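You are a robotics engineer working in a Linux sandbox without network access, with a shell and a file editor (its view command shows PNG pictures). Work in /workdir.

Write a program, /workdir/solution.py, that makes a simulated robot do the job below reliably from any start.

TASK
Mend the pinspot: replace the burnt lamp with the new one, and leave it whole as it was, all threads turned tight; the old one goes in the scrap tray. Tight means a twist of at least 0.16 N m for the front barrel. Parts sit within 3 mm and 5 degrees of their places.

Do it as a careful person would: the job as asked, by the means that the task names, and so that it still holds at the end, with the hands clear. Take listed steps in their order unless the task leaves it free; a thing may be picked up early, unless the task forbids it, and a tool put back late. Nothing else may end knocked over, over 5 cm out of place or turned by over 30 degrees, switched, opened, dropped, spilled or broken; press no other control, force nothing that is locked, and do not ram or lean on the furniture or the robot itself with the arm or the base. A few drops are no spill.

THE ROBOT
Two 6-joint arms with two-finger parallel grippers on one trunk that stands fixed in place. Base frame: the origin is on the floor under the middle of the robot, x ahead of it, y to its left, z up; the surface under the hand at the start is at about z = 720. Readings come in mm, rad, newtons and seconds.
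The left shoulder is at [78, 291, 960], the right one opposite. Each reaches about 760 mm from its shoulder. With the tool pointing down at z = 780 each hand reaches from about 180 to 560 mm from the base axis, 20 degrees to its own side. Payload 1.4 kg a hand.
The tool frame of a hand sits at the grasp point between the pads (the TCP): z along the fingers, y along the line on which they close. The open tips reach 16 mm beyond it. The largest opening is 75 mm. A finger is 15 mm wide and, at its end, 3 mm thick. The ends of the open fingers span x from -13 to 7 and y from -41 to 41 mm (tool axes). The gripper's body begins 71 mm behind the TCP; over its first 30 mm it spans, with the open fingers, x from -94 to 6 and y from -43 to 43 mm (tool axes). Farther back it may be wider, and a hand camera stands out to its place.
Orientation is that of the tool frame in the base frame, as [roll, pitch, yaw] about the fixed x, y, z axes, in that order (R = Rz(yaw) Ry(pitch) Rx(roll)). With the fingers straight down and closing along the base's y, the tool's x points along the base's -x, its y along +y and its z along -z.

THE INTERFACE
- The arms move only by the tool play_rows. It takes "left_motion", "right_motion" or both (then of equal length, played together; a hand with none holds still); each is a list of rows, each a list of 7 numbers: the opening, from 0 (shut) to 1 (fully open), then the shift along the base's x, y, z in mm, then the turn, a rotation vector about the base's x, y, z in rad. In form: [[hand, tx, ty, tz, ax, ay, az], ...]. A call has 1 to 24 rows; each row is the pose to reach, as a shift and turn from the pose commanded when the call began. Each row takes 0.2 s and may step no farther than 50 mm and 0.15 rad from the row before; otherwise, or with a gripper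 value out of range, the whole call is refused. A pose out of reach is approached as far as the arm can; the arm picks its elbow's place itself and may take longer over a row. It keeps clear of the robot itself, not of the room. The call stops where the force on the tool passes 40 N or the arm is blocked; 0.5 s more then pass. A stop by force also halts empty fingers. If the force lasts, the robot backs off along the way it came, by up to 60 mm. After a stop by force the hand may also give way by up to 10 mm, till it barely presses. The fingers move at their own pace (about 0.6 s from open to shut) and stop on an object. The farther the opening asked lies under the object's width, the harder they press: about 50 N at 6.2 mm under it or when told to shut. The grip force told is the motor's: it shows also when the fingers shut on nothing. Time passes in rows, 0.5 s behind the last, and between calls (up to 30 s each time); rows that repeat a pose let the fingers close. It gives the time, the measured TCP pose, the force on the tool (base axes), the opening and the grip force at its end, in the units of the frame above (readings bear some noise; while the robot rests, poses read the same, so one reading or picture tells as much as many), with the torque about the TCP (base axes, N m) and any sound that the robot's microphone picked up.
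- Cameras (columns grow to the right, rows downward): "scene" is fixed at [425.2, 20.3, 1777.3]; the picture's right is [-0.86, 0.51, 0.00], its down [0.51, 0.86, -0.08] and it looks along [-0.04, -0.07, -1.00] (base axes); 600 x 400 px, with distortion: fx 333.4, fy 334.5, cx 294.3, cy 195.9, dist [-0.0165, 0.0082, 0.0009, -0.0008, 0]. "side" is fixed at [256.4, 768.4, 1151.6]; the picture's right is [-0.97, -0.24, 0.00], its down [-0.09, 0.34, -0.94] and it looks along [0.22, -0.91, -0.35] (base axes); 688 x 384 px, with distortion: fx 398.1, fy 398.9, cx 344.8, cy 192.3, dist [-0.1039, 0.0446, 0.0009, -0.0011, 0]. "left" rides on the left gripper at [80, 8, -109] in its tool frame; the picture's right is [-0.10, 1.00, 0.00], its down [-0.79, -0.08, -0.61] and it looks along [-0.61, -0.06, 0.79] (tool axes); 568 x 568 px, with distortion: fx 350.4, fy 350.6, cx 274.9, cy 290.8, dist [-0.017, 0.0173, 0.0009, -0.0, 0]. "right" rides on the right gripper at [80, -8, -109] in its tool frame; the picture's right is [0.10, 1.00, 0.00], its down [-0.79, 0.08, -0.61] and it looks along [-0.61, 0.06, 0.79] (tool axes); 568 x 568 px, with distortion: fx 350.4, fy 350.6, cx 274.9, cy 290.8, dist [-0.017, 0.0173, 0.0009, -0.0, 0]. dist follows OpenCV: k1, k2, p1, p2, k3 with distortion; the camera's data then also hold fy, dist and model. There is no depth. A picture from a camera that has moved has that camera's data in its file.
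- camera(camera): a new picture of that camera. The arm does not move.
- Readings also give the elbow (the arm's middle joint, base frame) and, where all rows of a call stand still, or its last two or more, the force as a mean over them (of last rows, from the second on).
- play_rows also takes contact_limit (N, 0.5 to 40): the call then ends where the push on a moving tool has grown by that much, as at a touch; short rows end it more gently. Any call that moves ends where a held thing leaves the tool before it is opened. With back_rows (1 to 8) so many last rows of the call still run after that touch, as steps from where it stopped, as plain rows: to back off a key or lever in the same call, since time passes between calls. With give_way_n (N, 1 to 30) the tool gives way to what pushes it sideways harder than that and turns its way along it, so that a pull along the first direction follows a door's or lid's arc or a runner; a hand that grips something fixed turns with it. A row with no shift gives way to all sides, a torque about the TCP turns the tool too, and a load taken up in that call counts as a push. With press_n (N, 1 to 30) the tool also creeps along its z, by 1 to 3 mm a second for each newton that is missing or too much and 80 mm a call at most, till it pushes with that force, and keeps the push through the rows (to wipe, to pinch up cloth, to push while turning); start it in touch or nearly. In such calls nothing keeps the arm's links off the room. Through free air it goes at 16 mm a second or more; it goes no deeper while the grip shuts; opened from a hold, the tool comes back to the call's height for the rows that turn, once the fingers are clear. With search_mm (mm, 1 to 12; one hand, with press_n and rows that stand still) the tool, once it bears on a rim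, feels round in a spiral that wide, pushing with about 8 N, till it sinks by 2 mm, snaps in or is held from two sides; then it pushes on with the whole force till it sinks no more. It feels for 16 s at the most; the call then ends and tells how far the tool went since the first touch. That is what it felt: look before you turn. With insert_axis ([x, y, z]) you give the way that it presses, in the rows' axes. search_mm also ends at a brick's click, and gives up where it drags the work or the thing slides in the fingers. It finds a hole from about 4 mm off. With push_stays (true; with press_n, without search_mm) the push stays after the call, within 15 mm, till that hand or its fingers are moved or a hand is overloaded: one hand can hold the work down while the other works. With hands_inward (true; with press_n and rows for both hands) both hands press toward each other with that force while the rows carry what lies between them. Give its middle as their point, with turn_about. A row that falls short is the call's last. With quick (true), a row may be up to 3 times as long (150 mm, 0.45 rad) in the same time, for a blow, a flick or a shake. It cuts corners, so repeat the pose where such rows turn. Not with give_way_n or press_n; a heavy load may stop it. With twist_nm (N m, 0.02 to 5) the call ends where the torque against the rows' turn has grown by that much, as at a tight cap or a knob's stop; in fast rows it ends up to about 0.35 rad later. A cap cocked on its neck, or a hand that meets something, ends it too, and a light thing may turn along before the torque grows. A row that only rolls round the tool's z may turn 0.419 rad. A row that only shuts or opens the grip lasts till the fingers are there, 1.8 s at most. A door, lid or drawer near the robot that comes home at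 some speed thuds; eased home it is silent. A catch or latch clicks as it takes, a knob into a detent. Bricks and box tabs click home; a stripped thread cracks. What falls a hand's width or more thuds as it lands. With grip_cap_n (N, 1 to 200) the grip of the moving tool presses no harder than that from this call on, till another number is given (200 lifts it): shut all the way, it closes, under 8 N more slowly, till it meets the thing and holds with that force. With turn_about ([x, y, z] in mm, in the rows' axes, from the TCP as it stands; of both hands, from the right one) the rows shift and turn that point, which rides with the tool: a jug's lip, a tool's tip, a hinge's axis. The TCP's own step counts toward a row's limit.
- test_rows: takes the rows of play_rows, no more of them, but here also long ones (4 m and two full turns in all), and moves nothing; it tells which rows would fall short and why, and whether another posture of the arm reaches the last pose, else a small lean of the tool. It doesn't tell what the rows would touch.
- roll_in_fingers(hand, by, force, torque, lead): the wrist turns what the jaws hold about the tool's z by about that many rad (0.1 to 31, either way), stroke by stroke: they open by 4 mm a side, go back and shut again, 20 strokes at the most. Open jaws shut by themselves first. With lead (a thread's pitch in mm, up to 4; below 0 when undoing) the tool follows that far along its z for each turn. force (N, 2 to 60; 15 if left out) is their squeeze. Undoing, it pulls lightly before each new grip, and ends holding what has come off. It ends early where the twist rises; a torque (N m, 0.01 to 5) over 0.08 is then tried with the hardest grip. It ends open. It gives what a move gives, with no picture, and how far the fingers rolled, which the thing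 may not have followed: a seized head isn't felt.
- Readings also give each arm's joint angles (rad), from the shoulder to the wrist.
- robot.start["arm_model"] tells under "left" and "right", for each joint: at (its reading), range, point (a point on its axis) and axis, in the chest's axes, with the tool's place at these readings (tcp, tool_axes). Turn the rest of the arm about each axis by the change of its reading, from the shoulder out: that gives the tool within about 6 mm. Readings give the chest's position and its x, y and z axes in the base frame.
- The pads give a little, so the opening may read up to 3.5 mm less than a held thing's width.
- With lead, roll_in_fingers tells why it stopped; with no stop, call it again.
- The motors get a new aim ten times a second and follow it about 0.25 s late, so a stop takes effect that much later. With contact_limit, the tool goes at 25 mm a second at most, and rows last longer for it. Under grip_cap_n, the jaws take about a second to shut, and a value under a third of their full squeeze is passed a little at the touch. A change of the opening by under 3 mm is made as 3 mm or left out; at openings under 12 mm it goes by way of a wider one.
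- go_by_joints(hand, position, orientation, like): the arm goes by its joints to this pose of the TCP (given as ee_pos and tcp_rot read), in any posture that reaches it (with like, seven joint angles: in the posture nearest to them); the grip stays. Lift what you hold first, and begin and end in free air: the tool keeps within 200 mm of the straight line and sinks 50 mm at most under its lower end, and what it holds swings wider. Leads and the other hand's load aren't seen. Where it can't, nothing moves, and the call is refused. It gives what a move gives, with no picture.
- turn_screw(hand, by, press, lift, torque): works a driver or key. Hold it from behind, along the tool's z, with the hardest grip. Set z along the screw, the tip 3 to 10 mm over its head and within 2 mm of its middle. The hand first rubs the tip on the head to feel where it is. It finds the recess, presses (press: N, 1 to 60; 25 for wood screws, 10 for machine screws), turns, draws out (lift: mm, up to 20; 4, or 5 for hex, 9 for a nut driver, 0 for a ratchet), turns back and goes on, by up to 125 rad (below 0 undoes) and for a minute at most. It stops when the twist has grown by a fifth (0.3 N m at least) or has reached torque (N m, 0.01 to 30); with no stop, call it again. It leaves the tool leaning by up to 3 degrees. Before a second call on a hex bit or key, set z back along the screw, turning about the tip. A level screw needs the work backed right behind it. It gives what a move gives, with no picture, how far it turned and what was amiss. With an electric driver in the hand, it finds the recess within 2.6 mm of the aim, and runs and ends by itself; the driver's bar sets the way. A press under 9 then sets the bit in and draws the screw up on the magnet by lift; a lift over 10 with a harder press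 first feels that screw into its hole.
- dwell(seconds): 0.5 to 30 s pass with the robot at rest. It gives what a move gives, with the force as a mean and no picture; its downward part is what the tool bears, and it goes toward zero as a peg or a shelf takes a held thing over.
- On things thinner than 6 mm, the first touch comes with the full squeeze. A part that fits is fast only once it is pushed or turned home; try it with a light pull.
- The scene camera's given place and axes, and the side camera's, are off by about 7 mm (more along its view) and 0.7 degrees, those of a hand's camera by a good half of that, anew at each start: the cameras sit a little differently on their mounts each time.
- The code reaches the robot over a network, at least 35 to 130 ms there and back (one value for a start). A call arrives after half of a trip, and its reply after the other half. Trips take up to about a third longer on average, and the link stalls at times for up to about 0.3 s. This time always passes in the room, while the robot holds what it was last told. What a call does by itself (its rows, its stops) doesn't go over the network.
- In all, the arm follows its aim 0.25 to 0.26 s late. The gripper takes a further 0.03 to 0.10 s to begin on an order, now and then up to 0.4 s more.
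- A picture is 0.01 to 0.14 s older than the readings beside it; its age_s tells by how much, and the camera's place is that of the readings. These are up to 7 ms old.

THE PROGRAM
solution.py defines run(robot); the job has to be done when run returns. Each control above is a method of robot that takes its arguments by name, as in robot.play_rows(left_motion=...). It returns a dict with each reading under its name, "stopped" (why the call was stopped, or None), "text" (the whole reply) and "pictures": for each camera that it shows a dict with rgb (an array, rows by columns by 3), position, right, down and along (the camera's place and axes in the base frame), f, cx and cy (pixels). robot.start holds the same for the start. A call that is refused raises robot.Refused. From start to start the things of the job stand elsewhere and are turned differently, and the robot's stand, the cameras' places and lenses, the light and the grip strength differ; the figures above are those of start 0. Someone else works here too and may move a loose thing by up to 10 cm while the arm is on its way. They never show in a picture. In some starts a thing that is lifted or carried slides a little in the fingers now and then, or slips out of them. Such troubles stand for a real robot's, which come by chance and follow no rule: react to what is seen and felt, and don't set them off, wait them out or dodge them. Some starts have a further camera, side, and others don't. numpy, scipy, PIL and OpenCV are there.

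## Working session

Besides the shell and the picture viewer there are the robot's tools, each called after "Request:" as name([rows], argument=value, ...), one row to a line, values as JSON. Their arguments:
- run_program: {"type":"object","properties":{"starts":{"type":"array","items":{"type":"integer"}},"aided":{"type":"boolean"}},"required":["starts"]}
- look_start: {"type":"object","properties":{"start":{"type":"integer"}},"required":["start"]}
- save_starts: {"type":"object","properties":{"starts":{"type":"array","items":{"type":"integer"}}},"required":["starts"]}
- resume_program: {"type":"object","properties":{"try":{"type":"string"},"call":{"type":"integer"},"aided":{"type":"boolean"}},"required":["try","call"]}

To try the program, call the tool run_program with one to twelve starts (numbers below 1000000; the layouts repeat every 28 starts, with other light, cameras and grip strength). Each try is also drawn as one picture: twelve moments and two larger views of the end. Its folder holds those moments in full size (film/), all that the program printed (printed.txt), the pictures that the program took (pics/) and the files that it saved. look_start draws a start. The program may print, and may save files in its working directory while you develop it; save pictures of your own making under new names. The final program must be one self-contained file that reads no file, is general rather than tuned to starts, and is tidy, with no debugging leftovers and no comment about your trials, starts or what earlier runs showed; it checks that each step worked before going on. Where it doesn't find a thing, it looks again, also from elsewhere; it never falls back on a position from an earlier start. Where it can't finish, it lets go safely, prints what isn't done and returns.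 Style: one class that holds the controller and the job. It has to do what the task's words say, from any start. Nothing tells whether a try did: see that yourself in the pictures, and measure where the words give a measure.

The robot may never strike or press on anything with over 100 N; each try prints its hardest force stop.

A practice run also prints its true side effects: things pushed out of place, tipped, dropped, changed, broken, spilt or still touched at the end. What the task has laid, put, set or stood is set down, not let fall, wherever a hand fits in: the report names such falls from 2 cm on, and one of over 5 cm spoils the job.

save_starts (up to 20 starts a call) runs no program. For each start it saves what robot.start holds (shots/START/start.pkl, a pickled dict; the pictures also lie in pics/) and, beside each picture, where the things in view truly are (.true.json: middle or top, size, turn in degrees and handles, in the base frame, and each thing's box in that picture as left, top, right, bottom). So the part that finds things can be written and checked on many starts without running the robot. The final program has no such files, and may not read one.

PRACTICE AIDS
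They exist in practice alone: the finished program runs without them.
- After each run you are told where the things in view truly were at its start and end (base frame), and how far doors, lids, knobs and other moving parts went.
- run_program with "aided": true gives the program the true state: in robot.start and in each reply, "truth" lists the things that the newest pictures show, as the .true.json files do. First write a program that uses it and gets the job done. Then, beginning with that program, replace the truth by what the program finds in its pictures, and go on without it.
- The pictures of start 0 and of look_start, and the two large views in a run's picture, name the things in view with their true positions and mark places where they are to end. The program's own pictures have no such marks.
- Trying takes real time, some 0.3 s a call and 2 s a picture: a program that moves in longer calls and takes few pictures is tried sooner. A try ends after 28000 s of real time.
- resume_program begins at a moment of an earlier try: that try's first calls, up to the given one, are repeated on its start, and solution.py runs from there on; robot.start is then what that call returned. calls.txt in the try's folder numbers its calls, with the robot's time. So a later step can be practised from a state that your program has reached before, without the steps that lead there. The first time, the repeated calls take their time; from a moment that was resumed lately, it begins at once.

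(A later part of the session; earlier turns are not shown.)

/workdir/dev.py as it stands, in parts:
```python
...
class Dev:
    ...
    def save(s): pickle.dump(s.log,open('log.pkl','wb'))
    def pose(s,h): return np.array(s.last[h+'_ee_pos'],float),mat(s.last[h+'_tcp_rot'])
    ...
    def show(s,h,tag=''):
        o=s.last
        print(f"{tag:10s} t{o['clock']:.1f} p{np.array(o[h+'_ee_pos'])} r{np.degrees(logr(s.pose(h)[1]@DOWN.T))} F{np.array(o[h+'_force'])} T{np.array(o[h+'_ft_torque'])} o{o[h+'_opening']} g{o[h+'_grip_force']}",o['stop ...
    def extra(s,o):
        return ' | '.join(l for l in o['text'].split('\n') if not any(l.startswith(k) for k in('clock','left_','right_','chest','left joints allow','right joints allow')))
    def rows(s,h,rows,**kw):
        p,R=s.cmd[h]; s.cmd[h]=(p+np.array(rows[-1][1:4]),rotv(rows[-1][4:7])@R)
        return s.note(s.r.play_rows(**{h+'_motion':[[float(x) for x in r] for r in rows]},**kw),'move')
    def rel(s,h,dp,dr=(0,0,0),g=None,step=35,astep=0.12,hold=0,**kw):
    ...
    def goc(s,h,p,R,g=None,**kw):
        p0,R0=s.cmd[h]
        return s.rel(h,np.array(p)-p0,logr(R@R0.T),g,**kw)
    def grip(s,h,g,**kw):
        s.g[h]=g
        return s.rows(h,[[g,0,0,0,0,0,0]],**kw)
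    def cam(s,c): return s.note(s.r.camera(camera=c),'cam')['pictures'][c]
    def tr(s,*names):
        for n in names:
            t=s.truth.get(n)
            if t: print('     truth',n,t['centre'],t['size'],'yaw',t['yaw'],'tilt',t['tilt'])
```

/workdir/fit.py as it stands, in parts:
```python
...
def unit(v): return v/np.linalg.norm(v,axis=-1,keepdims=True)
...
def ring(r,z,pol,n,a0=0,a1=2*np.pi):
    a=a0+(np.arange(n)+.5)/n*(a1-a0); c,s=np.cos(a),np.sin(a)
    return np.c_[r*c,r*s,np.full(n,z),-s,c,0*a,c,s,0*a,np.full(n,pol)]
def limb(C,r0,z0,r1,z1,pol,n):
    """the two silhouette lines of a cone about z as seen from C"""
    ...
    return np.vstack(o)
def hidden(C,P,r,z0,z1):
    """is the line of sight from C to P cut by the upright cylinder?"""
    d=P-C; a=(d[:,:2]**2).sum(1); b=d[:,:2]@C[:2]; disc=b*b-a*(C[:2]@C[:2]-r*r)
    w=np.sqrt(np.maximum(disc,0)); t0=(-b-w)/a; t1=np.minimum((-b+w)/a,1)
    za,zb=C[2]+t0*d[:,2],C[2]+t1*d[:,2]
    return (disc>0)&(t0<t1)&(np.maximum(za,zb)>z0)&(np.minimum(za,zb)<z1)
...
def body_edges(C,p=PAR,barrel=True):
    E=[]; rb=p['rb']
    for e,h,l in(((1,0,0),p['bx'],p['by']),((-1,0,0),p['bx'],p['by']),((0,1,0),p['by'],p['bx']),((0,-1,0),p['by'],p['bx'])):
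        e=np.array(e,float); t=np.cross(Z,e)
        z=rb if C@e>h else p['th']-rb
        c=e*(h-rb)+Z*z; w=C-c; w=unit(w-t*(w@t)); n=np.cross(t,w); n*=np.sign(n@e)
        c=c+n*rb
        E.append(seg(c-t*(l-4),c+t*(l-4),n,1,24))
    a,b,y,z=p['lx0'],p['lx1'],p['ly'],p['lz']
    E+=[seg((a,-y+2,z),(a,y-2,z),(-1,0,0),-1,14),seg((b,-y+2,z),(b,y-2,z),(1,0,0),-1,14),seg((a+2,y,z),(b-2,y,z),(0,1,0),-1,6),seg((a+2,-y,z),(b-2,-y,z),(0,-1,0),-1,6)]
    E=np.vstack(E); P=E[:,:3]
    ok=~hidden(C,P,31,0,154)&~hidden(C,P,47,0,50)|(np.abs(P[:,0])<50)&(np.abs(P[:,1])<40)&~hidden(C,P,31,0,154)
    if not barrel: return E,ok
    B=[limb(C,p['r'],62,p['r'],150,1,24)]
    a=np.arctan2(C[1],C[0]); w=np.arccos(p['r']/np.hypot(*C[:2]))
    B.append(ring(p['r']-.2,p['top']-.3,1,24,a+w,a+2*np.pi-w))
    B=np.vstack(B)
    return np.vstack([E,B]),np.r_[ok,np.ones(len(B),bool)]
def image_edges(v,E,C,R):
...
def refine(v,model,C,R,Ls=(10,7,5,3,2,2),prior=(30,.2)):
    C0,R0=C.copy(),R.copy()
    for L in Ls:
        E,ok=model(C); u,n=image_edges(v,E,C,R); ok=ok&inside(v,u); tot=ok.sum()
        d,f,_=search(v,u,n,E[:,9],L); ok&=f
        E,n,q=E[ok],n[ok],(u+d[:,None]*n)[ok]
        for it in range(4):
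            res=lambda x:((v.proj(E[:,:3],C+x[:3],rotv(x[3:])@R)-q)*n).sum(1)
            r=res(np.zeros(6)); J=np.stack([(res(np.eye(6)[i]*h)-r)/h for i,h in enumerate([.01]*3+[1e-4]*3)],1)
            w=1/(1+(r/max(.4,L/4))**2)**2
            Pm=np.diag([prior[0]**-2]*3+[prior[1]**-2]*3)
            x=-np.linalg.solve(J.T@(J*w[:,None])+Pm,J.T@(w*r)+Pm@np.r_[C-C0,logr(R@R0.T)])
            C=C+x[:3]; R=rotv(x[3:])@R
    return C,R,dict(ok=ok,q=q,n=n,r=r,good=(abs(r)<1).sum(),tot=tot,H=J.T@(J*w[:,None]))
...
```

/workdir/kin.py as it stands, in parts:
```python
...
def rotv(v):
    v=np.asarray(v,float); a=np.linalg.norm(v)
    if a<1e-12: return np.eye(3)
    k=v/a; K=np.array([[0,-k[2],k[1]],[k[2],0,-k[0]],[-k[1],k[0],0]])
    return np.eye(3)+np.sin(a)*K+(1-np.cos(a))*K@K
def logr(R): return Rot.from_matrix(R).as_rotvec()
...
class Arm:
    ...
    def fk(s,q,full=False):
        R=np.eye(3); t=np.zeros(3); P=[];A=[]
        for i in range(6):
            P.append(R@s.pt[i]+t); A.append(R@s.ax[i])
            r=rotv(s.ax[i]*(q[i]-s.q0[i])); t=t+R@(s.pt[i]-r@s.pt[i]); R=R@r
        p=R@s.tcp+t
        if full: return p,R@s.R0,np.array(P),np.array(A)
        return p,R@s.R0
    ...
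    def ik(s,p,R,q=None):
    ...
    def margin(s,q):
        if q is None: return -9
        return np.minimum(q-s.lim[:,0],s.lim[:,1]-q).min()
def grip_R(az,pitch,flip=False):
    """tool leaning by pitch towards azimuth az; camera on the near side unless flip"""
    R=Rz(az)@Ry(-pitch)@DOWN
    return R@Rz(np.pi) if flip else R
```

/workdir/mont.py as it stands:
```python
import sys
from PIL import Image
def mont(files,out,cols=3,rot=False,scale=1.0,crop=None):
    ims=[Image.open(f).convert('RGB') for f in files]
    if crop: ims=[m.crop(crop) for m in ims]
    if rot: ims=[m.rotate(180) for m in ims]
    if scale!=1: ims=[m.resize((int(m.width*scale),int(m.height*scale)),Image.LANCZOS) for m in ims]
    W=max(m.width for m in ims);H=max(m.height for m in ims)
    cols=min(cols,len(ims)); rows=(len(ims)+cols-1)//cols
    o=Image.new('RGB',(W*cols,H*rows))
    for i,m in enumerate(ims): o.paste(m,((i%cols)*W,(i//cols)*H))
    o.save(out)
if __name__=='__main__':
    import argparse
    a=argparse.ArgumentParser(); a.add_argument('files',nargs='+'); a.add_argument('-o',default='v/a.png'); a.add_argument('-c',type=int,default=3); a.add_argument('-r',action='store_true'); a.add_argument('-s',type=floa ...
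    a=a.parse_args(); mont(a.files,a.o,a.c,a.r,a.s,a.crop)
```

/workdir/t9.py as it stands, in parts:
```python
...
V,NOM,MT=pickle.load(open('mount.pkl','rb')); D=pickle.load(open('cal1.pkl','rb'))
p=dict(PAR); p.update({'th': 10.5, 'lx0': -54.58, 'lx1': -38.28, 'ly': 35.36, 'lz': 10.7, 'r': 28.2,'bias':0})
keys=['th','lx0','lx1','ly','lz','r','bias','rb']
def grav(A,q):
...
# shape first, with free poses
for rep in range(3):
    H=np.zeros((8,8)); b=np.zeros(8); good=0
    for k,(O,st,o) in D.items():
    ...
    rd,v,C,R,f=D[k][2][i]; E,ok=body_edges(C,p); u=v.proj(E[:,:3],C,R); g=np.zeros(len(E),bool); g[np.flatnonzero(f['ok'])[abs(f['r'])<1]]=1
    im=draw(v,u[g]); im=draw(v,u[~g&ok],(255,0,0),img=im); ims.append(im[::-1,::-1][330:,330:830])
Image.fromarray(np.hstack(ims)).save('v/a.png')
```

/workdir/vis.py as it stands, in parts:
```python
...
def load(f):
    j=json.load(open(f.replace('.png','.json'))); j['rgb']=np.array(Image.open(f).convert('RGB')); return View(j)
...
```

View /workdir/v/a.png

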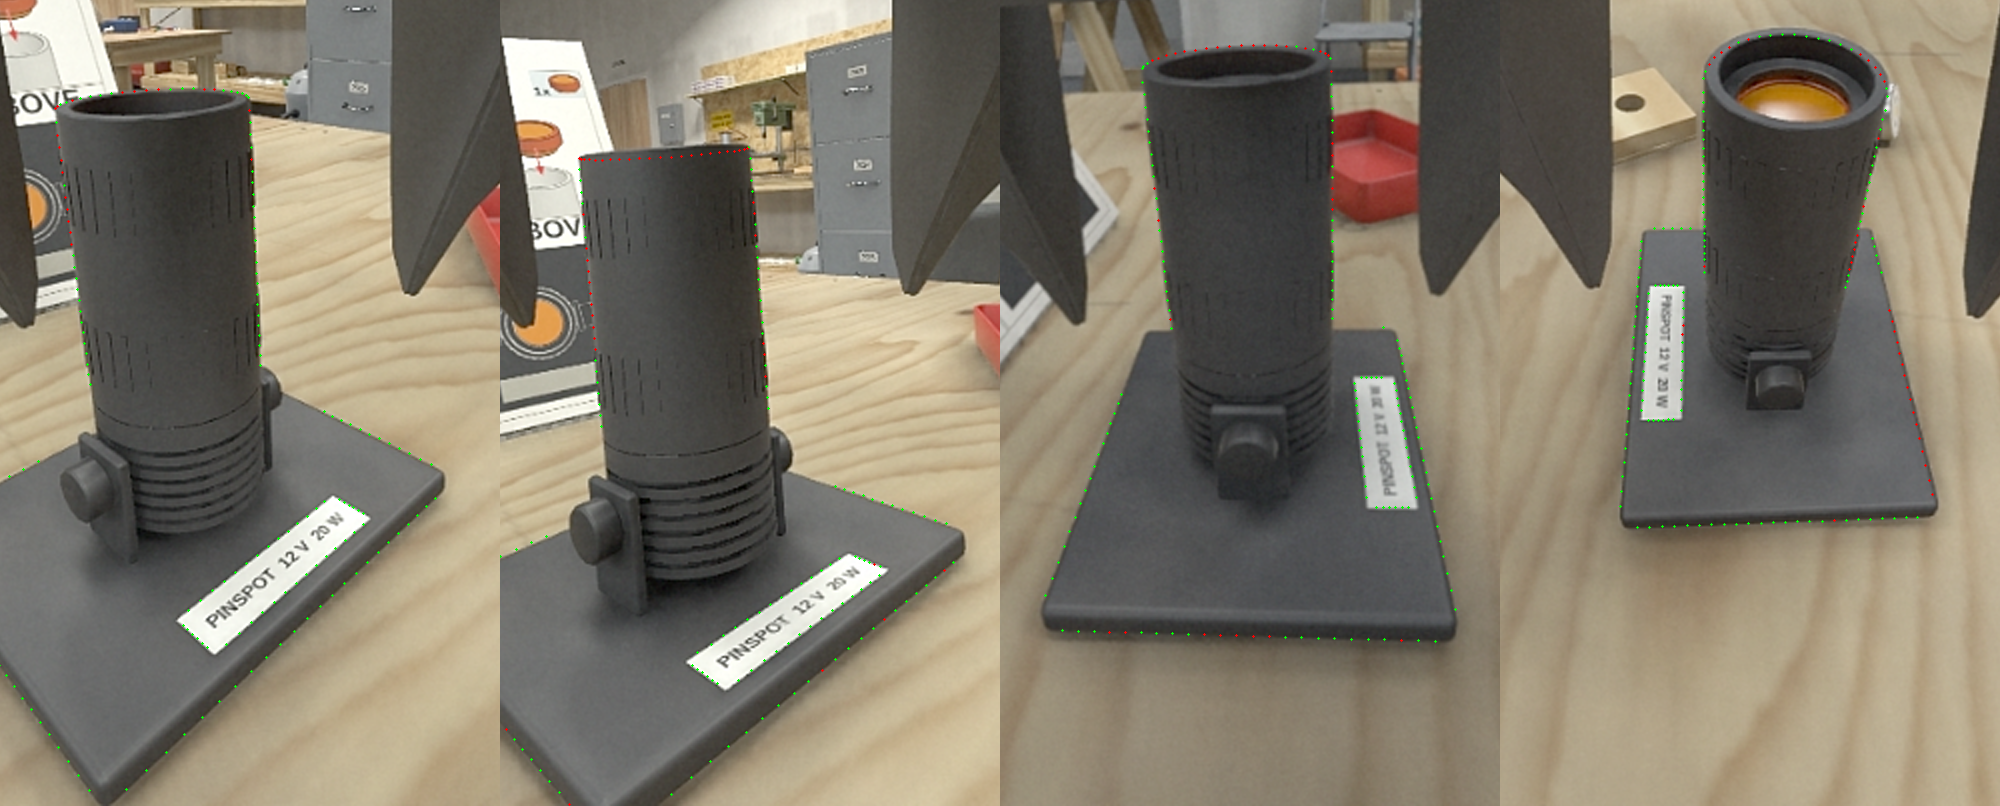

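```bash
cd /workdir; python3 - <<'E'
s=open('fit.py').read()
s=s.replace("""    B.append(ring(p['r']-.2,p['top']-.3,1,24,a+w,a+2*np.pi-w))
""","""    B.append(rim(C,p['rt'],p['top'],p['rr'],a+w+.15,a+2*np.pi-w-.15,1,24))
""").replace("B=[limb(C,p['r'],62,p['r'],150,1,24)]","B=[limb(C,p['r'],88,p['r'],112,1,10),limb(C,p['rt'],136,p['rt'],149,1,8)]")
s=s.replace("def hidden","""def rim(C,r,z,rr,a0,a1,pol,n,up=1):
    E=ring(r-rr,z-up*rr,pol,n,a0,a1)
    m=unit(np.cross(E[:,3:6],C-E[:,:3])); m*=np.sign((m*(E[:,6:9]+up*Z)).sum(1))[:,None]
    E[:,:3]+=rr*m; E[:,6:9]=m
    return E
def hidden""")
s=s.replace("return np.vstack([E,B]),np.r_[ok,np.ones(len(B),bool)]","return np.vstack([E,B]),np.r_[ok,np.ones(len(B)-24,bool),np.full(24,C[2]>160)]")
open('fit.py','w').write(s)
s=open('t9.py').read()
s=s.replace("'bias':0}","'bias':0,'rt':27.5,'rr':1.5,'top':151}").replace("'bias','rb']","'bias','rb','rt','top']").replace("(8,8)","(10,10)").replace("zeros(8)","zeros(10)").replace("8:11","10:13").replace("x[11:]","x[13:]").replace("(14)","(16)").replace(":8",":10").replace("8:","10:").replace("[330:,330:1030]","[330:,330:830]").replace("range(3)","range(4)")
open('t9.py','w').write(s)
E
time python3 t9.py
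```

```text
20513 {'th': 10.2, 'lx0': -54.17, 'lx1': -38.08, 'ly': 35.09, 'lz': 10.49, 'r': 28.07, 'bias': -0.14, 'rb': 2.52, 'rt': 27.76, 'top': 150.3}
21661 {'th': 10.3, 'lx0': -54.01, 'lx1': -37.99, 'ly': 34.99, 'lz': 10.53, 'r': 28.0, 'bias': -0.17, 'rb': 2.91, 'rt': 27.9, 'top': 150.13}
21946 {'th': 10.33, 'lx0': -53.96, 'lx1': -37.96, 'ly': 34.97, 'lz': 10.54, 'r': 27.97, 'bias': -0.18, 'rb': 3.02, 'rt': 27.97, 'top': 150.09}
21906 {'th': 10.33, 'lx0': -53.96, 'lx1': -37.95, 'ly': 34.97, 'lz': 10.54, 'r': 27.96, 'bias': -0.18, 'rb': 3.04, 'rt': 28.0, 'top': 150.07}
real	0m21.020s
user	0m20.363s
sys	0m0.708s
```

```bash
cd /workdir; cat > t10.py <<'E'
import pickle,sys
from fit import *
from scipy.optimize import least_squares
np.set_printoptions(precision=2,suppress=True,linewidth=190)
V,NOM,MT=pickle.load(open('mount.pkl','rb')); D,p=pickle.load(open('cal2.pkl','rb'))
def grav(A,q):
    p,R,P,X=A.fk(q,True)
    ms=[((P[1]+P[2])/2,1.3,1),((P[2]+P[3])/2,1.0,2),(P[3],.4,3),(P[4],.35,4),(P[5]+R[:,2]*30,.7,5)]
    return np.array([sum(X[j]@np.cross((c-P[j])/1000,[0,0,-9.81*m]) for c,m,k in ms if k>=j) for j in range(6)])
DD={}
for k,(O,st,o) in D.items():
    h=k[1]; A=Arm(st,h); L=[]; qp=None
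    for rd,v,C,R,f in o:
        q=np.array(rd[h+'_joint angles'])[IDX]; pr,Rr=np.array(rd[h+'_ee_pos']),mat(rd[h+'_tcp_rot']); q=A.ik(pr,Rr,q)
        W=np.linalg.cholesky(np.linalg.inv(np.linalg.inv(f['H'])*.3**2*2+np.diag([.15**2]*3+[.7e-3**2]*3))).T
        L.append((q,grav(A,q),np.tanh((q-qp)/.01) if qp is not None else 0*q,C+O+[0,0,2],R,W)); qp=q
    DD[k]=(A,O,L)
pickle.dump(DD,open('cal3.pkl','wb'))
def pred(k,x,l):
    A,O,_=DD[k]; q,t,mv=l[:3]; x=x.reshape(-1,6)
    p,Rt=A.fk(q+(x[0]+x[3]*(t-[0,8,5,.4,0,0])+x[4]*mv+x[5]*(q-[.65,.45,1.6,1,1.57,0]))/57.3)
    c=MT[k][0]+x[1,:3]; r=rotv(x[1,3:]/57.3)@MT[k][1]
    B=rotv(x[2,3:]/57.3); o=O+[0,0,130]
    return B@(p+Rt@c-o)+o+x[2,:3],B@Rt@r
for name,on in dict(T=[0,0,0,0],base=[1,0,0,0],grav=[1,1,0,0],lash=[1,0,1,0],gain=[1,0,0,1],Tgrav=[0,1,0,0]).items():
    sd=np.r_[[5]*6,[.7]*3,[.3]*3,[30]*3,[2*on[0]]*3,np.array([0,.3,.3,1,1,0])*on[1],np.full(6,.3)*on[2],np.full(6,2)*on[3]]
    act=np.flatnonzero(sd); tot=0; X=[]; E=[]
    for k,(A,O,L) in DD.items():
        def full(y): x=np.zeros(36); x[act]=y*sd[act]; return x
        def res(y):
            o=[]
            for l in L:
                c,r=pred(k,full(y),l); o.append(l[5]@np.r_[c-l[3],logr(r@l[4].T)])
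            return np.r_[np.concatenate(o),y]
        r=least_squares(res,np.zeros(len(act)),loss='soft_l1',max_nfev=12); x=full(r.x); tot+=r.cost; X.append(x)
        for l in L:
            c,rr=pred(k,x,l); tcp=c-rr@MT[k][1].T@MT[k][0]; dR=l[4]@rr.T
            E.append(np.r_[l[3]+dR@(tcp-c)-tcp,np.degrees(logr(dR))])
    X=np.array(X); print(name,round(tot),'median abs tcp err',np.median(np.abs(E),0),'90%',np.percentile(np.abs(E),90,axis=0))
    if name=='base': print(X[:,:18].round(1))
    if name in('grav','lash','gain','Tgrav'): j={'grav':18,'lash':24,'gain':30,'Tgrav':18}[name]; print('  mean',X[:,j:j+6].mean(0),'sd',X[:,j:j+6].std(0))
E
time python3 t10.py
```

```text
T 1377 median abs tcp err [0.52 0.5  0.44 0.1  0.1  0.1 ] 90% [1.38 1.41 1.28 0.28 0.4  0.3 ]
base 1454 median abs tcp err [0.48 0.59 0.33 0.11 0.11 0.09] 90% [1.34 1.53 1.52 0.34 0.42 0.23]
[[  0.2  -0.7  -0.2  -3.3  -1.7  -0.9   0.    0.   -0.   -0.   -0.   -0.  -13.6   5.1  -4.1   0.   -0.4   0.1]
 [  0.3   0.9  -0.   -2.2   1.1   3.6   0.2  -0.   -0.4  -0.   -0.1   0.   -7.9  -3.2   7.7   0.4  -0.6  -0.1]
 [  0.4   1.1   0.1  -0.5   1.2   2.4   0.4   0.3  -1.4   0.2  -0.1  -0.1  -0.1   1.4   8.5  -0.2  -1.2  -0.1]
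 [ -0.2  -0.    0.4   0.4   0.3   3.5   0.    0.   -0.   -0.   -0.    0.    0.3  -2.3   1.7   0.1   0.1   0. ]
 [  0.4   0.6   0.6   0.6   1.2  -0.1   0.1   0.   -0.1   0.1  -0.2   0.    6.    0.9   5.7   0.3  -0.9  -0.2]
 [  0.6   0.7   0.3  -0.4   2.4  -0.8   0.1   0.   -0.1  -0.   -0.1  -0.    1.    2.3   5.8  -0.2  -0.7   0. ]
 [ -0.    0.2   0.3   1.1   0.1  -0.9   0.   -0.   -0.    0.   -0.    0.    5.2   0.4   1.    0.2  -0.3  -0.1]
 [  0.2   0.4   0.3  -1.2   0.8  -2.2   0.    0.   -0.   -0.   -0.   -0.   -2.6   0.7   4.2  -0.4  -0.5  -0. ]
 [  0.1   0.1   0.    0.1   1.1   3.    0.   -0.   -0.    0.   -0.   -0.   -0.8   0.9   1.    0.1  -0.1  -0. ]
 [  0.7  -0.1  -0.7  -4.1   1.5   2.6   0.    0.   -0.   -0.   -0.   -0.  -19.3  -3.1  -2.3  -0.1  -0.3  -0.3]
 [  0.2   0.2   0.4   0.6   1.1  -1.4  -0.    0.   -0.   -0.   -0.    0.    3.7   0.1   1.1   0.3  -0.1  -0.1]
 [  0.7   0.6  -0.3  -0.9   2.5   0.1   0.3  -0.1  -1.   -0.1  -0.2   0.   -4.7   1.5   3.4   0.1  -0.5  -0. ]]
grav 1293 median abs tcp err [0.42 0.54 0.33 0.11 0.11 0.09] 90% [1.34 1.5  1.35 0.32 0.44 0.22]
  mean [0.   0.02 0.02 0.24 0.09 0.  ] sd [0.   0.02 0.03 0.21 0.3  0.  ]
lash 1249 median abs tcp err [0.4  0.45 0.37 0.09 0.11 0.08] 90% [1.2  1.18 1.44 0.35 0.42 0.21]
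  mean [-0.06 -0.01  0.01 -0.02 -0.01  0.01] sd [0.04 0.01 0.01 0.02 0.02 0.01]
gain 1245 median abs tcp err [0.34 0.52 0.31 0.08 0.09 0.09] 90% [1.27 1.54 1.19 0.29 0.37 0.21]
  mean [ 0.08  0.14 -0.15 -0.33 -0.01 -0.05] sd [0.24 0.17 0.15 0.15 0.31 0.06]
Tgrav 1279 median abs tcp err [0.42 0.47 0.41 0.09 0.11 0.09] 90% [1.26 1.51 1.37 0.28 0.34 0.31]
  mean [ 0.    0.03  0.03  0.35 -0.06  0.  ] sd [0.   0.03 0.03 0.22 0.15 0.  ]
real	0m50.977s
user	0m50.830s
sys	0m0.328s
```

```bash
cd /workdir; cat > t11.py <<'E'
import pickle,sys
from fit import *
from scipy.optimize import least_squares
V,NOM,MT=pickle.load(open('mount.pkl','rb')); DD=pickle.load(open('cal3.pkl','rb'))
out={}
sd=np.r_[[.5]*3,[2.5]*3,[30]*3]
for k,(A,O,L) in DD.items():
    def res(y):
        x=y*sd; o=[]
        for l in L:
            p,Rt=A.fk(l[0]+x[:6]/57.3); o.append(l[5]@np.r_[p+x[6:]+Rt@MT[k][0]-l[3],logr(Rt@MT[k][1]@l[4].T)])
        return np.r_[np.concatenate(o),y]
    x=least_squares(res,np.zeros(9),loss='soft_l1').x*sd; out[k]=(x[:6]/57.3,x[6:],MT[k])
pickle.dump(out,open('calib.pkl','wb'))
E
python3 t11.py
cat >> dev.py <<'E'
    def setcal(s,start):
        c=pickle.load(open('/workdir/calib.pkl','rb')); s.cal={h:c[start,h] for h in s.arm}
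    def qq(s,h): return s.arm[h].ik(*s.pose(h),s.q(h))
    def true(s,h):
        p,R=s.arm[h].fk(s.qq(h)+s.cal[h][0]); return p+s.cal[h][1],R
    def toread(s,h,p,R,q):
        A=s.arm[h]; q=A.ik(np.array(p)-s.cal[h][1],R,q); assert q is not None and A.margin(q-s.cal[h][0])>0,('reach',p,q)
        return A.fk(q-s.cal[h][0]),q
    def path(s,h,poses,g=None,**kw):
        """true poses; the command keeps its present lead over them"""
        if g is not None: s.g[h]=g
        q=s.q(h); R_=[]
        for p,R in poses:
            pr,q=s.toread(h,p,R,q); R_.append(pr)
        for i in range(0,len(R_),24):
            p0,R0=s.cmd[h]
            o=s.rows(h,[[s.g[h],*(p-p0),*logr(R@R0.T)] for p,R in R_[i:i+24]],**kw)
            if o['stopped'] or 'reach' in o['text']: s.cmd[h]=s.pose(h); s.show(h,'STOP'); break
        return o
    def to(s,h,p,R=None,g=None,step=30,astep=.1,fix=0,**kw):
        p0,R0=s.true(h); p=np.array(p,float); R=R0 if R is None else R; dr=logr(R@R0.T)
        n=int(max(1,np.ceil(np.linalg.norm(p-p0)/step),np.ceil(np.linalg.norm(dr)/astep)))
        o=s.path(h,[(p0+(p-p0)*t,rotv(dr*t)@R0) for t in np.arange(1,n+1)/n],g,**kw)
        for i in range(fix):
            p1,R1=s.true(h)
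            if np.linalg.norm(p-p1)<.5: break
            o=s.rel(h,p-p1,logr(R@R1.T))
        return o
    def st(s,h,tag=''):
        o=s.last; p,R=s.true(h)
        print(f"{tag:8s} t{o['clock']:.0f} p{p} F{np.array(o[h+'_force'])} T{np.array(o[h+'_ft_torque'])} o{o[h+'_opening']} g{o[h+'_grip_force']}",o['stopped'] or '',s.extra(o))
E
cat > solution.py <<'E'
import sys,time; sys.path.insert(0,'/workdir')
from dev import *
r=np.radians
def run(robot):
    D=Dev(robot); D.setcal(0); h='left'
    c=np.array(D.truth['front barrel']['centre'])
    D.goc('right',[250,-330,950],grip_R(0,0))
    a0,a1=-100,25; T=25
    R=grip_R(r(a0),r(T)); p=np.array([c[0],c[1],845.])
    D.to(h,p-60*R[:,2],R); D.to(h,p,R,fix=2); D.st(h,'at')
    for k in range(12):
        D.grip(h,0,grip_cap_n=25); D.st(h,'grip')
        D.path(h,[(p+[0,0,3*t],grip_R(r(a0+(a1-a0)*t),r(T))) for t in np.arange(1,21)/20]); D.st(h,'turn')
        z=D.true(h)[0][2]
        D.rel(h,[0,0,7]); D.st(h,'pull'); dz=D.true(h)[0][2]-z
        D.cam(h); D.tr('front barrel')
        if dz>3.5: break
        D.rel(h,[0,0,-7])
        D.grip(h,1); p[2]+=.65
        D.path(h,[(p,grip_R(r(a1+(a0-a1)*t),r(T))) for t in np.arange(1,21)/20])
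    D.to(h,p+[0,0,100],step=8); D.st(h,'lifted'); D.cam(h); D.cam('side')
    D.tr(*D.truth); D.save()
E
```

```text
(no output)
```

Request:
run_program(starts=[0], aided=true)

```text
start 0: the program ran to its end; ended at 127 s after 68 calls; force stops 0; side effects: ps barrel is still touched; picture: runs/008_start0/film.png
truly, at the start (base frame, mm): amber filter lens middle [405.0, 30.0, 848.0], turned -90.0 degrees; new lamp middle [422.0, 278.0, 734.0], turned -62.0 degrees; front barrel middle [405.0, 30.0, 826.0], turned -90.0 degrees; scrap tray top [408.0, -300.0, 724.0], turned -52.0 degrees; pinspot body middle [405.0, 30.0, 758.0], turned -90.0 degrees; lamp block middle [326.0, 314.0, 729.0], turned -77.0 degrees; scrap tray middle [408.0, -300.0, 736.0], turned -52.0 degrees
truly, at the end (base frame, mm): lens tube middle [404.0, 31.0, 817.0], turned -90.0 degrees; amber filter lens middle [403.0, 31.0, 848.0], turned -90.0 degrees; new lamp middle [422.0, 278.0, 734.0], turned -62.0 degrees; front barrel middle [404.0, 31.0, 921.0], turned -50.0 degrees; scrap tray top [408.0, -300.0, 724.0], turned -52.0 degrees; pinspot body middle [405.0, 30.0, 758.0], turned -90.0 degrees; scrap tray middle [408.0, -300.0, 736.0], turned -52.0 degrees; pinspot leaflet middle [725.0, 77.0, 853.0], turned -102.0 degrees; lamp block middle [326.0, 314.0, 729.0], turned -77.0 degrees
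     t64 p[404.92  28.66 847.43] F[-3.   0.7  0.8] T[-0.1 -0.3  0. ] o55.4 g24.6  
turn     t68 p[405.56  29.98 849.34] F[-1.9  2.2 -0.1] T[ 0.35  0.09 -0.06] o55.4 g25.2  
pull     t69 p[405.25  29.97 849.73] F[-1.2  3.  -5.3] T[ 0.39  0.13 -0.07] o55.4 g25.2  
     truth front barrel [405.0, 30.0, 830.0] [56.0, 56.0, 92.0] yaw 170.0 tilt 0
grip     t77 p[404.94  28.96 849.4 ] F[ 0.3 -0.6  0. ] T[0.02 0.04 0.01] o55.6 g24.2  
turn     t82 p[404.76  29.24 851.27] F[ 3.9 -2.9  0.8] T[-0.04  0.19 -0.09] o55.6 g24.0  
pull     t83 p[404.56  29.43 851.29] F[-0.9  2.3 -3.8] T[-0.12 -0.06 -0.07] o55.6 g24.1  
     truth front barrel [405.0, 30.0, 830.0] [56.0, 56.0, 92.0] yaw -65.0 tilt 0
grip     t90 p[405.04  29.16 850.87] F[-1.6  2.   0.3] T[-0.19 -0.31  0.02] o55.4 g24.3  
turn     t95 p[406.32  30.9  852.21] F[-5.7  5.2  0.6] T[ 0.33  0.1  -0.09] o55.4 g24.4  
pull     t96 p[405.07  29.85 852.69] F[-3.3  4.  -5. ] T[ 0.32  0.2  -0.1 ] o55.4 g23.9  
     truth front barrel [405.0, 30.0, 831.0] [56.0, 56.0, 92.0] yaw 60.0 tilt 0
grip     t104 p[405.17  30.   850.18] F[ 1.1 -0.7  0.4] T[ 0.08  0.13 -0.03] o54.8 g21.2  
turn     t109 p[404.36  29.02 852.25] F[ 4.5 -2.4  0.4] T[ 0.04  0.07 -0.08] o54.8 g21.0  
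pull     t109 p[404.47  29.94 852.4 ] F[-4.9  4.8 -6.1] T[ 0.03 -0.08 -0.04] o54.8 g21.3  
     truth front barrel [405.0, 30.0, 832.0] [56.0, 56.0, 92.0] yaw -174.0 tilt 0
grip     t118 p[404.95  29.45 852.21] F[-3.   1.4  0. ] T[-0.2  -0.4   0.06] o54.0 g21.5  
turn     t123 p[405.6   30.67 853.65] F[ 3.1 -3.2 -0.7] T[-0.03 -0.1  -0.06] o54.0 g21.6  
pull     t123 p[404.9   30.01 857.58] F[-1.1  1.4 -2.5] T[ 0.   -0.05 -0.02] o54.0 g21.1  
     truth front barrel [405.0, 30.0, 836.0] [56.0, 56.0, 92.0] yaw -50.0 tilt 0
lifted   t126 p[405.19  31.89 943.14] F[ 5.4 -5.5 -0.9] T[ 0.03 -0.03 -0.02] o54.0 g21.2  
     truth amber filter lens [403.0, 31.0, 848.0] [45.0, 45.0, 20.0] yaw -90.0 tilt 0
     truth new lamp [422.0, 278.0, 734.0] [34.0, 34.0, 47.0] yaw -62.0 tilt 75
     truth front barrel [404.0, 31.0, 921.0] [56.0, 56.0, 92.0] yaw -50.0 tilt 2
     truth pinspot body [405.0, 30.0, 758.0] [150.0, 120.0, 76.0] yaw -90.0 tilt 0
     truth lamp block [326.0, 314.0, 729.0] [60.0, 60.0, 18.0] yaw -77.0 tilt 0
     truth scrap tray [408.0, -300.0, 736.0] [150.0, 110.0, 32.0] yaw -52.0 tilt 0
     truth pinspot leaflet [725.0, 77.0, 853.0] [420.0, 193.0, 265.0] yaw -102.0 tilt 0
     truth lens tube [404.0, 31.0, 817.0] [45.0, 45.0, 55.0] yaw -90.0 tilt 0
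```

```bash
cd /workdir; cat > solution.py <<'E'
import sys,time; sys.path.insert(0,'/workdir')
from dev import *
r=np.radians
def run(robot):
    D=Dev(robot); D.setcal(0); h='left'; D.g[h]=0
    D.to(h,[405,30,960]); D.cam(h)
    R=grip_R(r(-20),r(25))
    D.to(h,[450,170,960],R); D.to(h,[450,170,800]); D.cam(h); D.tr('front barrel')
    D.to(h,[450,170,770],step=3,contact_limit=4); D.st(h,'down'); D.tr('front barrel')
    D.grip(h,1); D.cam(h); D.tr('front barrel')
    D.to(h,D.true(h)[0]-60*R[:,2]+[0,0,10]); D.cam(h); D.to(h,[390,150,920])
    for az,T,back,z in((-40,30,50,860),(-40,45,40,825),(-40,10,20,890)):
        D.to(h,[405-back*np.cos(r(az)),30-back*np.sin(r(az)),z],grip_R(r(az),r(T))); D.cam(h)
    R=grip_R(r(-40),r(30)); p=np.array([405,30,822.])
    D.to(h,p-60*R[:,2],R); D.to(h,p,fix=2); D.cam(h)
    D.grip(h,0,grip_cap_n=15); D.st(h,'tube'); D.cam(h)
    for i in range(3):
        D.rel(h,[0,0,5]); D.st(h,'up')
    D.to(h,p+[0,0,70],step=8); D.st(h,'up'); D.cam(h); D.tr(*D.truth)
    D.to(h,[370,150,890]); D.to(h,[370,150,765]); D.to(h,[370,150,740],step=3,contact_limit=4); D.st(h,'down'); D.cam(h)
    D.grip(h,1); D.to(h,D.true(h)[0]-50*R[:,2]+[0,0,10]); D.cam(h);  D.to(h,[340,140,880])
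    for az,T,back,z in((-40,30,40,840),(-40,50,30,815),(-40,5,10,860)):
        D.to(h,[405-back*np.cos(r(az)),30-back*np.sin(r(az)),z],grip_R(r(az),r(T))); D.cam(h)
    D.tr(*D.truth); D.save()
E
```

```text
(no output)
```

Request:
resume_program(try="runs/008_start0", call=66, aided=true)

```text
start 0: the program ran to its end; ended at 165 s after 43 calls; force stops 0; side effects: none; picture: runs/009_start0/film.png
truly, at the start (base frame, mm): amber filter lens middle [405.0, 30.0, 848.0], turned -90.0 degrees; new lamp middle [422.0, 278.0, 734.0], turned -62.0 degrees; front barrel middle [405.0, 30.0, 826.0], turned -90.0 degrees; scrap tray top [408.0, -300.0, 724.0], turned -52.0 degrees; pinspot body middle [405.0, 30.0, 758.0], turned -90.0 degrees; lamp block middle [326.0, 314.0, 729.0], turned -77.0 degrees; scrap tray middle [408.0, -300.0, 736.0], turned -52.0 degrees
truly, at the end (base frame, mm): lens tube middle [368.0, 150.0, 747.0], turned -90.0 degrees; amber filter lens middle [368.0, 150.0, 778.0], turned -92.0 degrees; new lamp middle [422.0, 278.0, 734.0], turned -62.0 degrees; front barrel middle [446.0, 172.0, 766.0], turned -84.0 degrees; burnt lamp middle [405.0, 30.0, 804.0], turned -90.0 degrees; scrap tray top [408.0, -300.0, 724.0], turned -52.0 degrees; pinspot body middle [405.0, 30.0, 758.0], turned -90.0 degrees; scrap tray middle [408.0, -300.0, 736.0], turned -52.0 degrees; lamp block middle [326.0, 314.0, 729.0], turned -77.0 degrees; pinspot leaflet middle [725.0, 77.0, 853.0], turned -102.0 degrees
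p       t150 p[405.05  30.33 829.93] F[-1.2  0.3 -1.8] T[ 0.04 -0.01  0.02] o44.0 g10.2  
up       t152 p[404.44  31.45 886.34] F[-3.   1.9 -2.3] T[-0.02 -0.07 -0.01] o44.0 g10.2  
     truth amber filter lens [403.0, 32.0, 914.0] [45.0, 45.0, 20.0] yaw -91.0 tilt 1
     truth new lamp [422.0, 278.0, 734.0] [34.0, 34.0, 47.0] yaw -62.0 tilt 75
     truth front barrel [434.0, 168.0, 766.0] [56.0, 56.0, 92.0] yaw -83.0 tilt 0
     truth pinspot body [405.0, 30.0, 758.0] [150.0, 120.0, 76.0] yaw -90.0 tilt 0
     truth scrap tray [408.0, -300.0, 736.0] [150.0, 110.0, 32.0] yaw -52.0 tilt 0
     truth pinspot leaflet [725.0, 77.0, 853.0] [420.0, 193.0, 265.0] yaw -102.0 tilt 0
     truth lamp block [326.0, 314.0, 729.0] [60.0, 60.0, 18.0] yaw -77.0 tilt 0
     truth lens tube [403.0, 32.0, 884.0] [45.0, 45.0, 55.0] yaw -90.0 tilt 1
     truth burnt lamp [405.0, 30.0, 804.0] [34.0, 34.0, 47.0] yaw -90.0 tilt 0
STOP       t156.1 p[373.  153.6 755.2] r[ -8.82 -23.81 -37.43] F[ 1.4 -1.  -1.1] T[0.06 0.04 0.  ] o44.0 g10.4 stopped in row 3 (left hand): the force on the tool changed by as much as was asked; the commanded pose now lies on the row's line, as far along as the tool got stopped in row 3 (left hand): the force on the tool changed by as much as was asked; the commanded pose now lies on the row's line, as far along as the tool got
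down     t156 p[368.58 148.53 762.11] F[ 1.4 -1.  -1.1] T[0.06 0.04 0.  ] o44.0 g10.4 stopped in row 3 (left hand): the force on the tool changed by as much as was asked; the commanded pose now lies on the row's line, as far along as the tool got stopped in row 3 (left hand): the force on the tool changed by as much as was asked; the commanded pose now lies on the row's line, as far along as the tool got
     truth amber filter lens [368.0, 150.0, 778.0] [45.0, 45.0, 20.0] yaw -92.0 tilt 0
     truth new lamp [422.0, 278.0, 734.0] [34.0, 34.0, 47.0] yaw -62.0 tilt 75
     truth front barrel [446.0, 172.0, 766.0] [56.0, 56.0, 92.0] yaw -84.0 tilt 0
     truth pinspot body [405.0, 30.0, 758.0] [150.0, 120.0, 76.0] yaw -90.0 tilt 0
     truth scrap tray [408.0, -300.0, 736.0] [150.0, 110.0, 32.0] yaw -52.0 tilt 0
     truth pinspot leaflet [725.0, 77.0, 853.0] [420.0, 193.0, 265.0] yaw -102.0 tilt 0
     truth lamp block [326.0, 314.0, 729.0] [60.0, 60.0, 18.0] yaw -77.0 tilt 0
     truth lens tube [368.0, 150.0, 747.0] [45.0, 45.0, 55.0] yaw -90.0 tilt 0
     truth burnt lamp [405.0, 30.0, 804.0] [34.0, 34.0, 47.0] yaw -90.0 tilt 0
```

```bash
cd /workdir; head -14 runs/009_start0/printed.txt | cut -c1-130; ls runs/009_start0/pics | grep png | tr '\n' ' '; python3 mont.py $(ls runs/009_start0/pics/*_left.png | tail -16 | sed -n '1p;2p;5,7p;9,11p;12,16p' | head -15) -c 5 -r -s 1 --crop 110 0 490 480
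```

```text
     truth front barrel [445.0, 168.0, 789.0] [56.0, 56.0, 92.0] yaw -94.0 tilt 2
STOP       t132.2 p[443.2 172.4 800.2] r[ -3.6  -18.13 -17.98] F[-0.1 -0.4 -0.6] T[-0.01  0.    0.  ] o54.0 g21.3 stopped in row 1
down     t132 p[440.15 169.4  804.42] F[-0.1 -0.4 -0.6] T[-0.01  0.    0.  ] o54.0 g21.3 stopped in row 1 (left hand): the force o
     truth front barrel [441.0, 169.0, 786.0] [56.0, 56.0, 92.0] yaw -94.0 tilt 3
     truth front barrel [434.0, 168.0, 766.0] [56.0, 56.0, 92.0] yaw -83.0 tilt 0
tube     t147 p[404.45  29.14 819.99] F[ 0.3 -0.1  0.2] T[-0.05  0.02 -0.01] o44.0 g10.4  
up       t148 p[404.25  29.03 820.49] F[ 0.  -0.5 -2.2] T[ 0.01 -0.04  0.03] o44.0 g10.5  
up       t149 p[404.4   29.21 822.79] F[-0.4 -0.2 -2.9] T[-0.03 -0.11  0.01] o44.0 g10.4  
up       t150 p[405.05  30.33 829.93] F[-1.2  0.3 -1.8] T[ 0.04 -0.01  0.02] o44.0 g10.2  
up       t152 p[404.44  31.45 886.34] F[-3.   1.9 -2.3] T[-0.02 -0.07 -0.01] o44.0 g10.2  
     truth amber filter lens [403.0, 32.0, 914.0] [45.0, 45.0, 20.0] yaw -91.0 tilt 1
     truth new lamp [422.0, 278.0, 734.0] [34.0, 34.0, 47.0] yaw -62.0 tilt 75
     truth front barrel [434.0, 168.0, 766.0] [56.0, 56.0, 92.0] yaw -83.0 tilt 0
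     truth pinspot body [405.0, 30.0, 758.0] [150.0, 120.0, 76.0] yaw -90.0 tilt 0
087_left.png 091_left.png 094_left.png 096_left.png 100_left.png 102_left.png 104_left.png 110_left.png 112_left.png 117_left.png 122_left.png 125_left.png 128_left.png 131_left.png 133_left.png 
```

View /workdir/v/a.png

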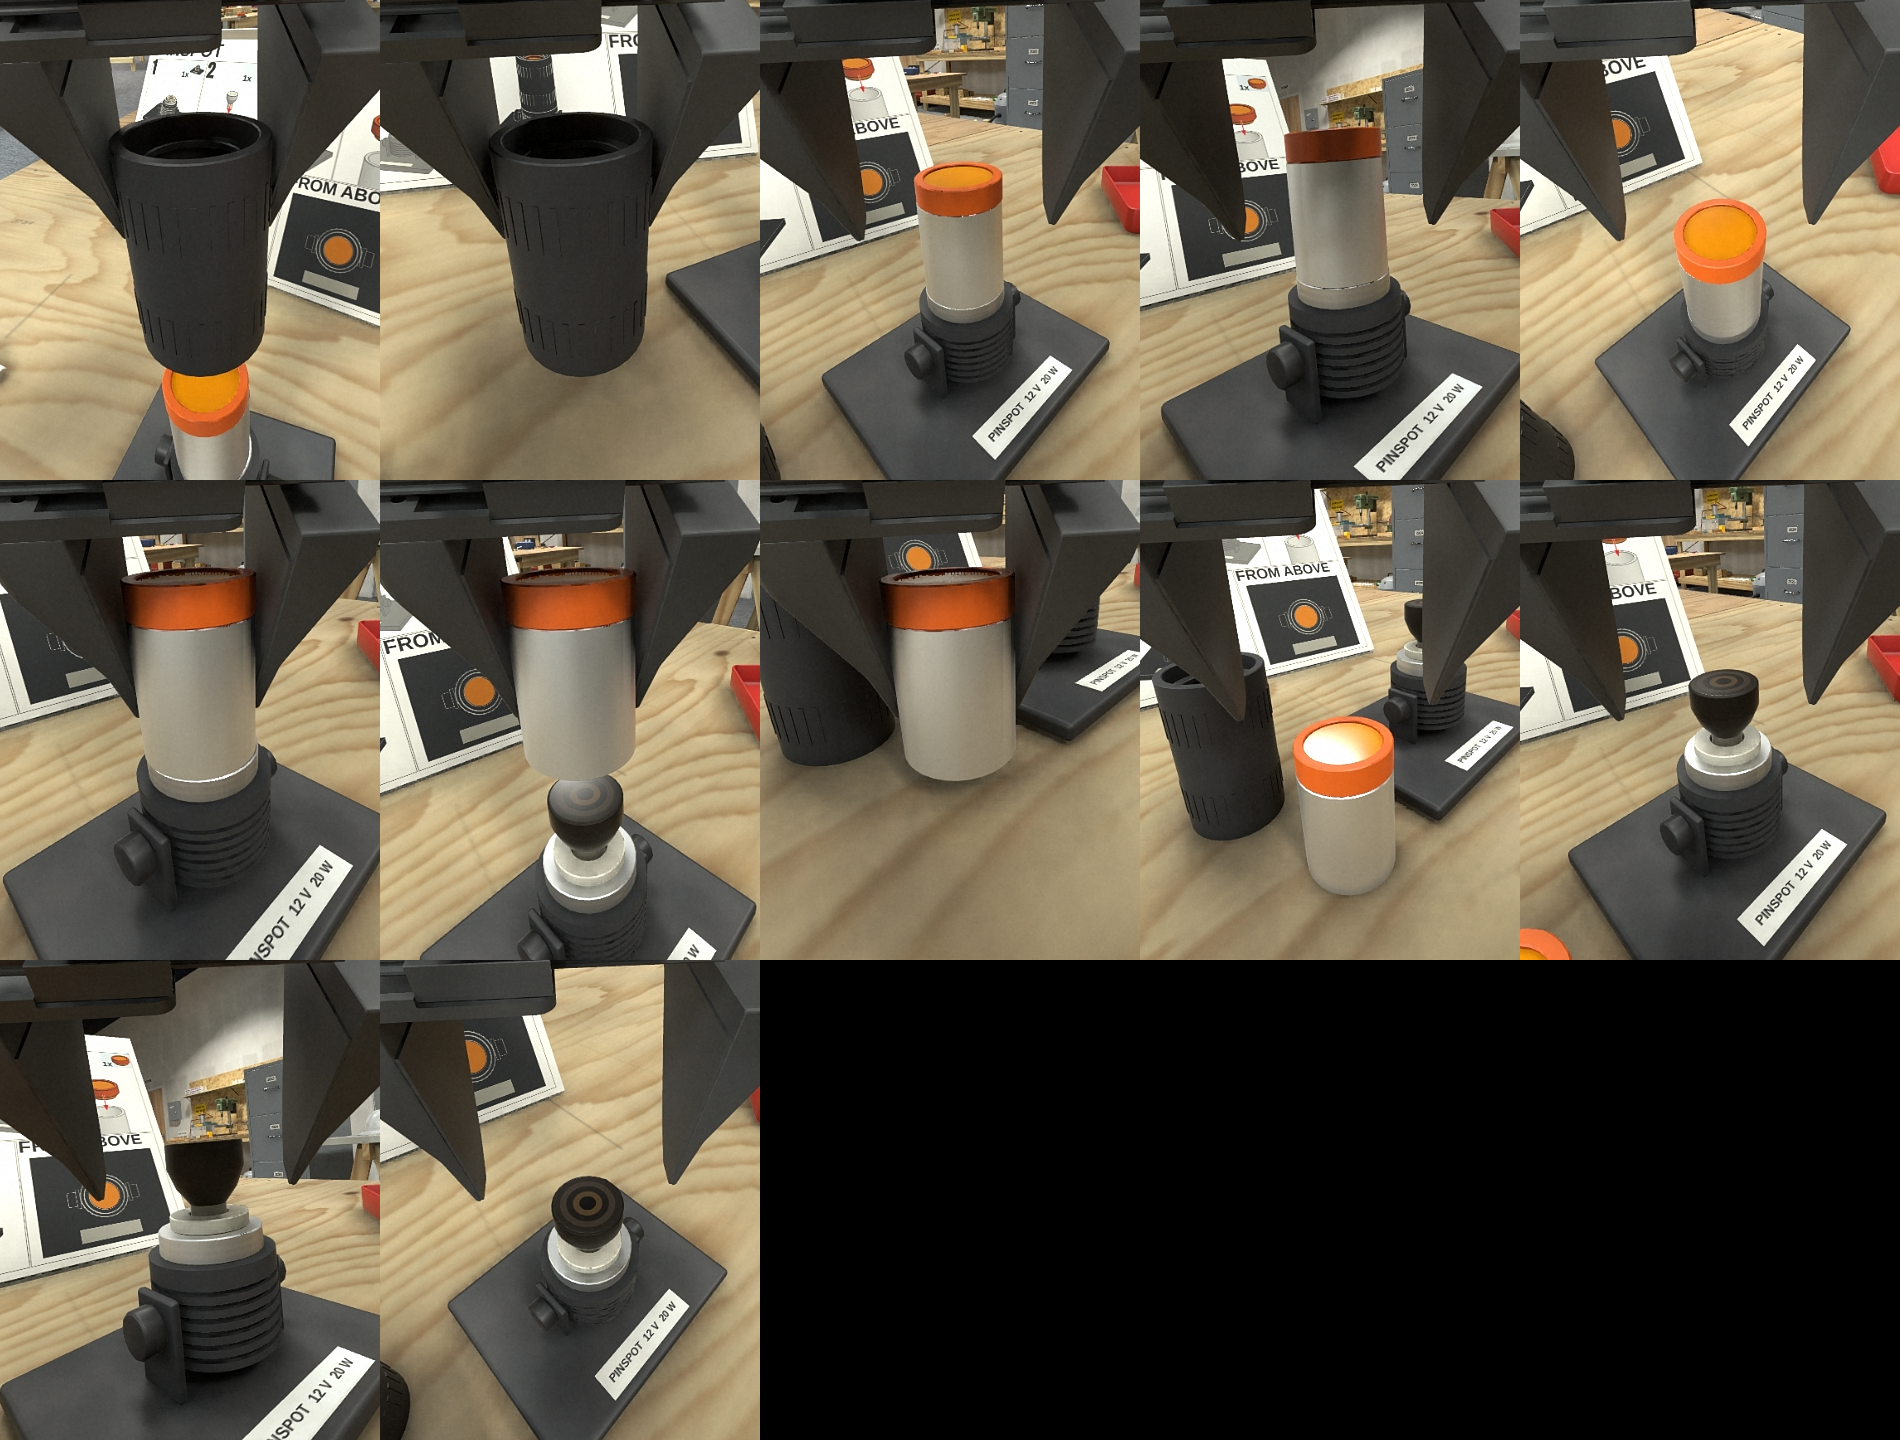

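```bash
cd /workdir; tail -2 runs/009_start0/calls.txt; cat > solution.py <<'E'
import sys,time; sys.path.insert(0,'/workdir')
from dev import *
r=np.radians
def run(robot):
    D=Dev(robot); D.setcal(0); h='left'
    R=grip_R(r(-70),r(25)); p=np.array([405,30,821.])
    D.to(h,p+[0,0,50],R); D.to(h,p,fix=2); D.cam(h)
    D.grip(h,0,grip_cap_n=20); D.st(h,'lamp'); D.cam(h); D.tr('burnt lamp')
    for i in range(3):
        D.rel(h,[0,0,3],hold=3); D.st(h,'up')
    D.cam(h); D.tr('burnt lamp','pinspot body')
    if D.true(h)[0][2]<825:
        D.rel(h,[0,0,-7])
        for i in range(4):
            D.rel(h,[0,0,0],[0,0,r(25)],hold=3); D.st(h,'turn'); D.cam(h); D.tr('burnt lamp','pinspot body')
        for i in range(7):
            D.rel(h,[0,0,3],hold=3); D.st(h,'up')
    D.cam(h); D.tr('burnt lamp','pinspot body')
    D.save()
E
```

```text
108 164.6 s play_rows
109 164.6 s camera
```

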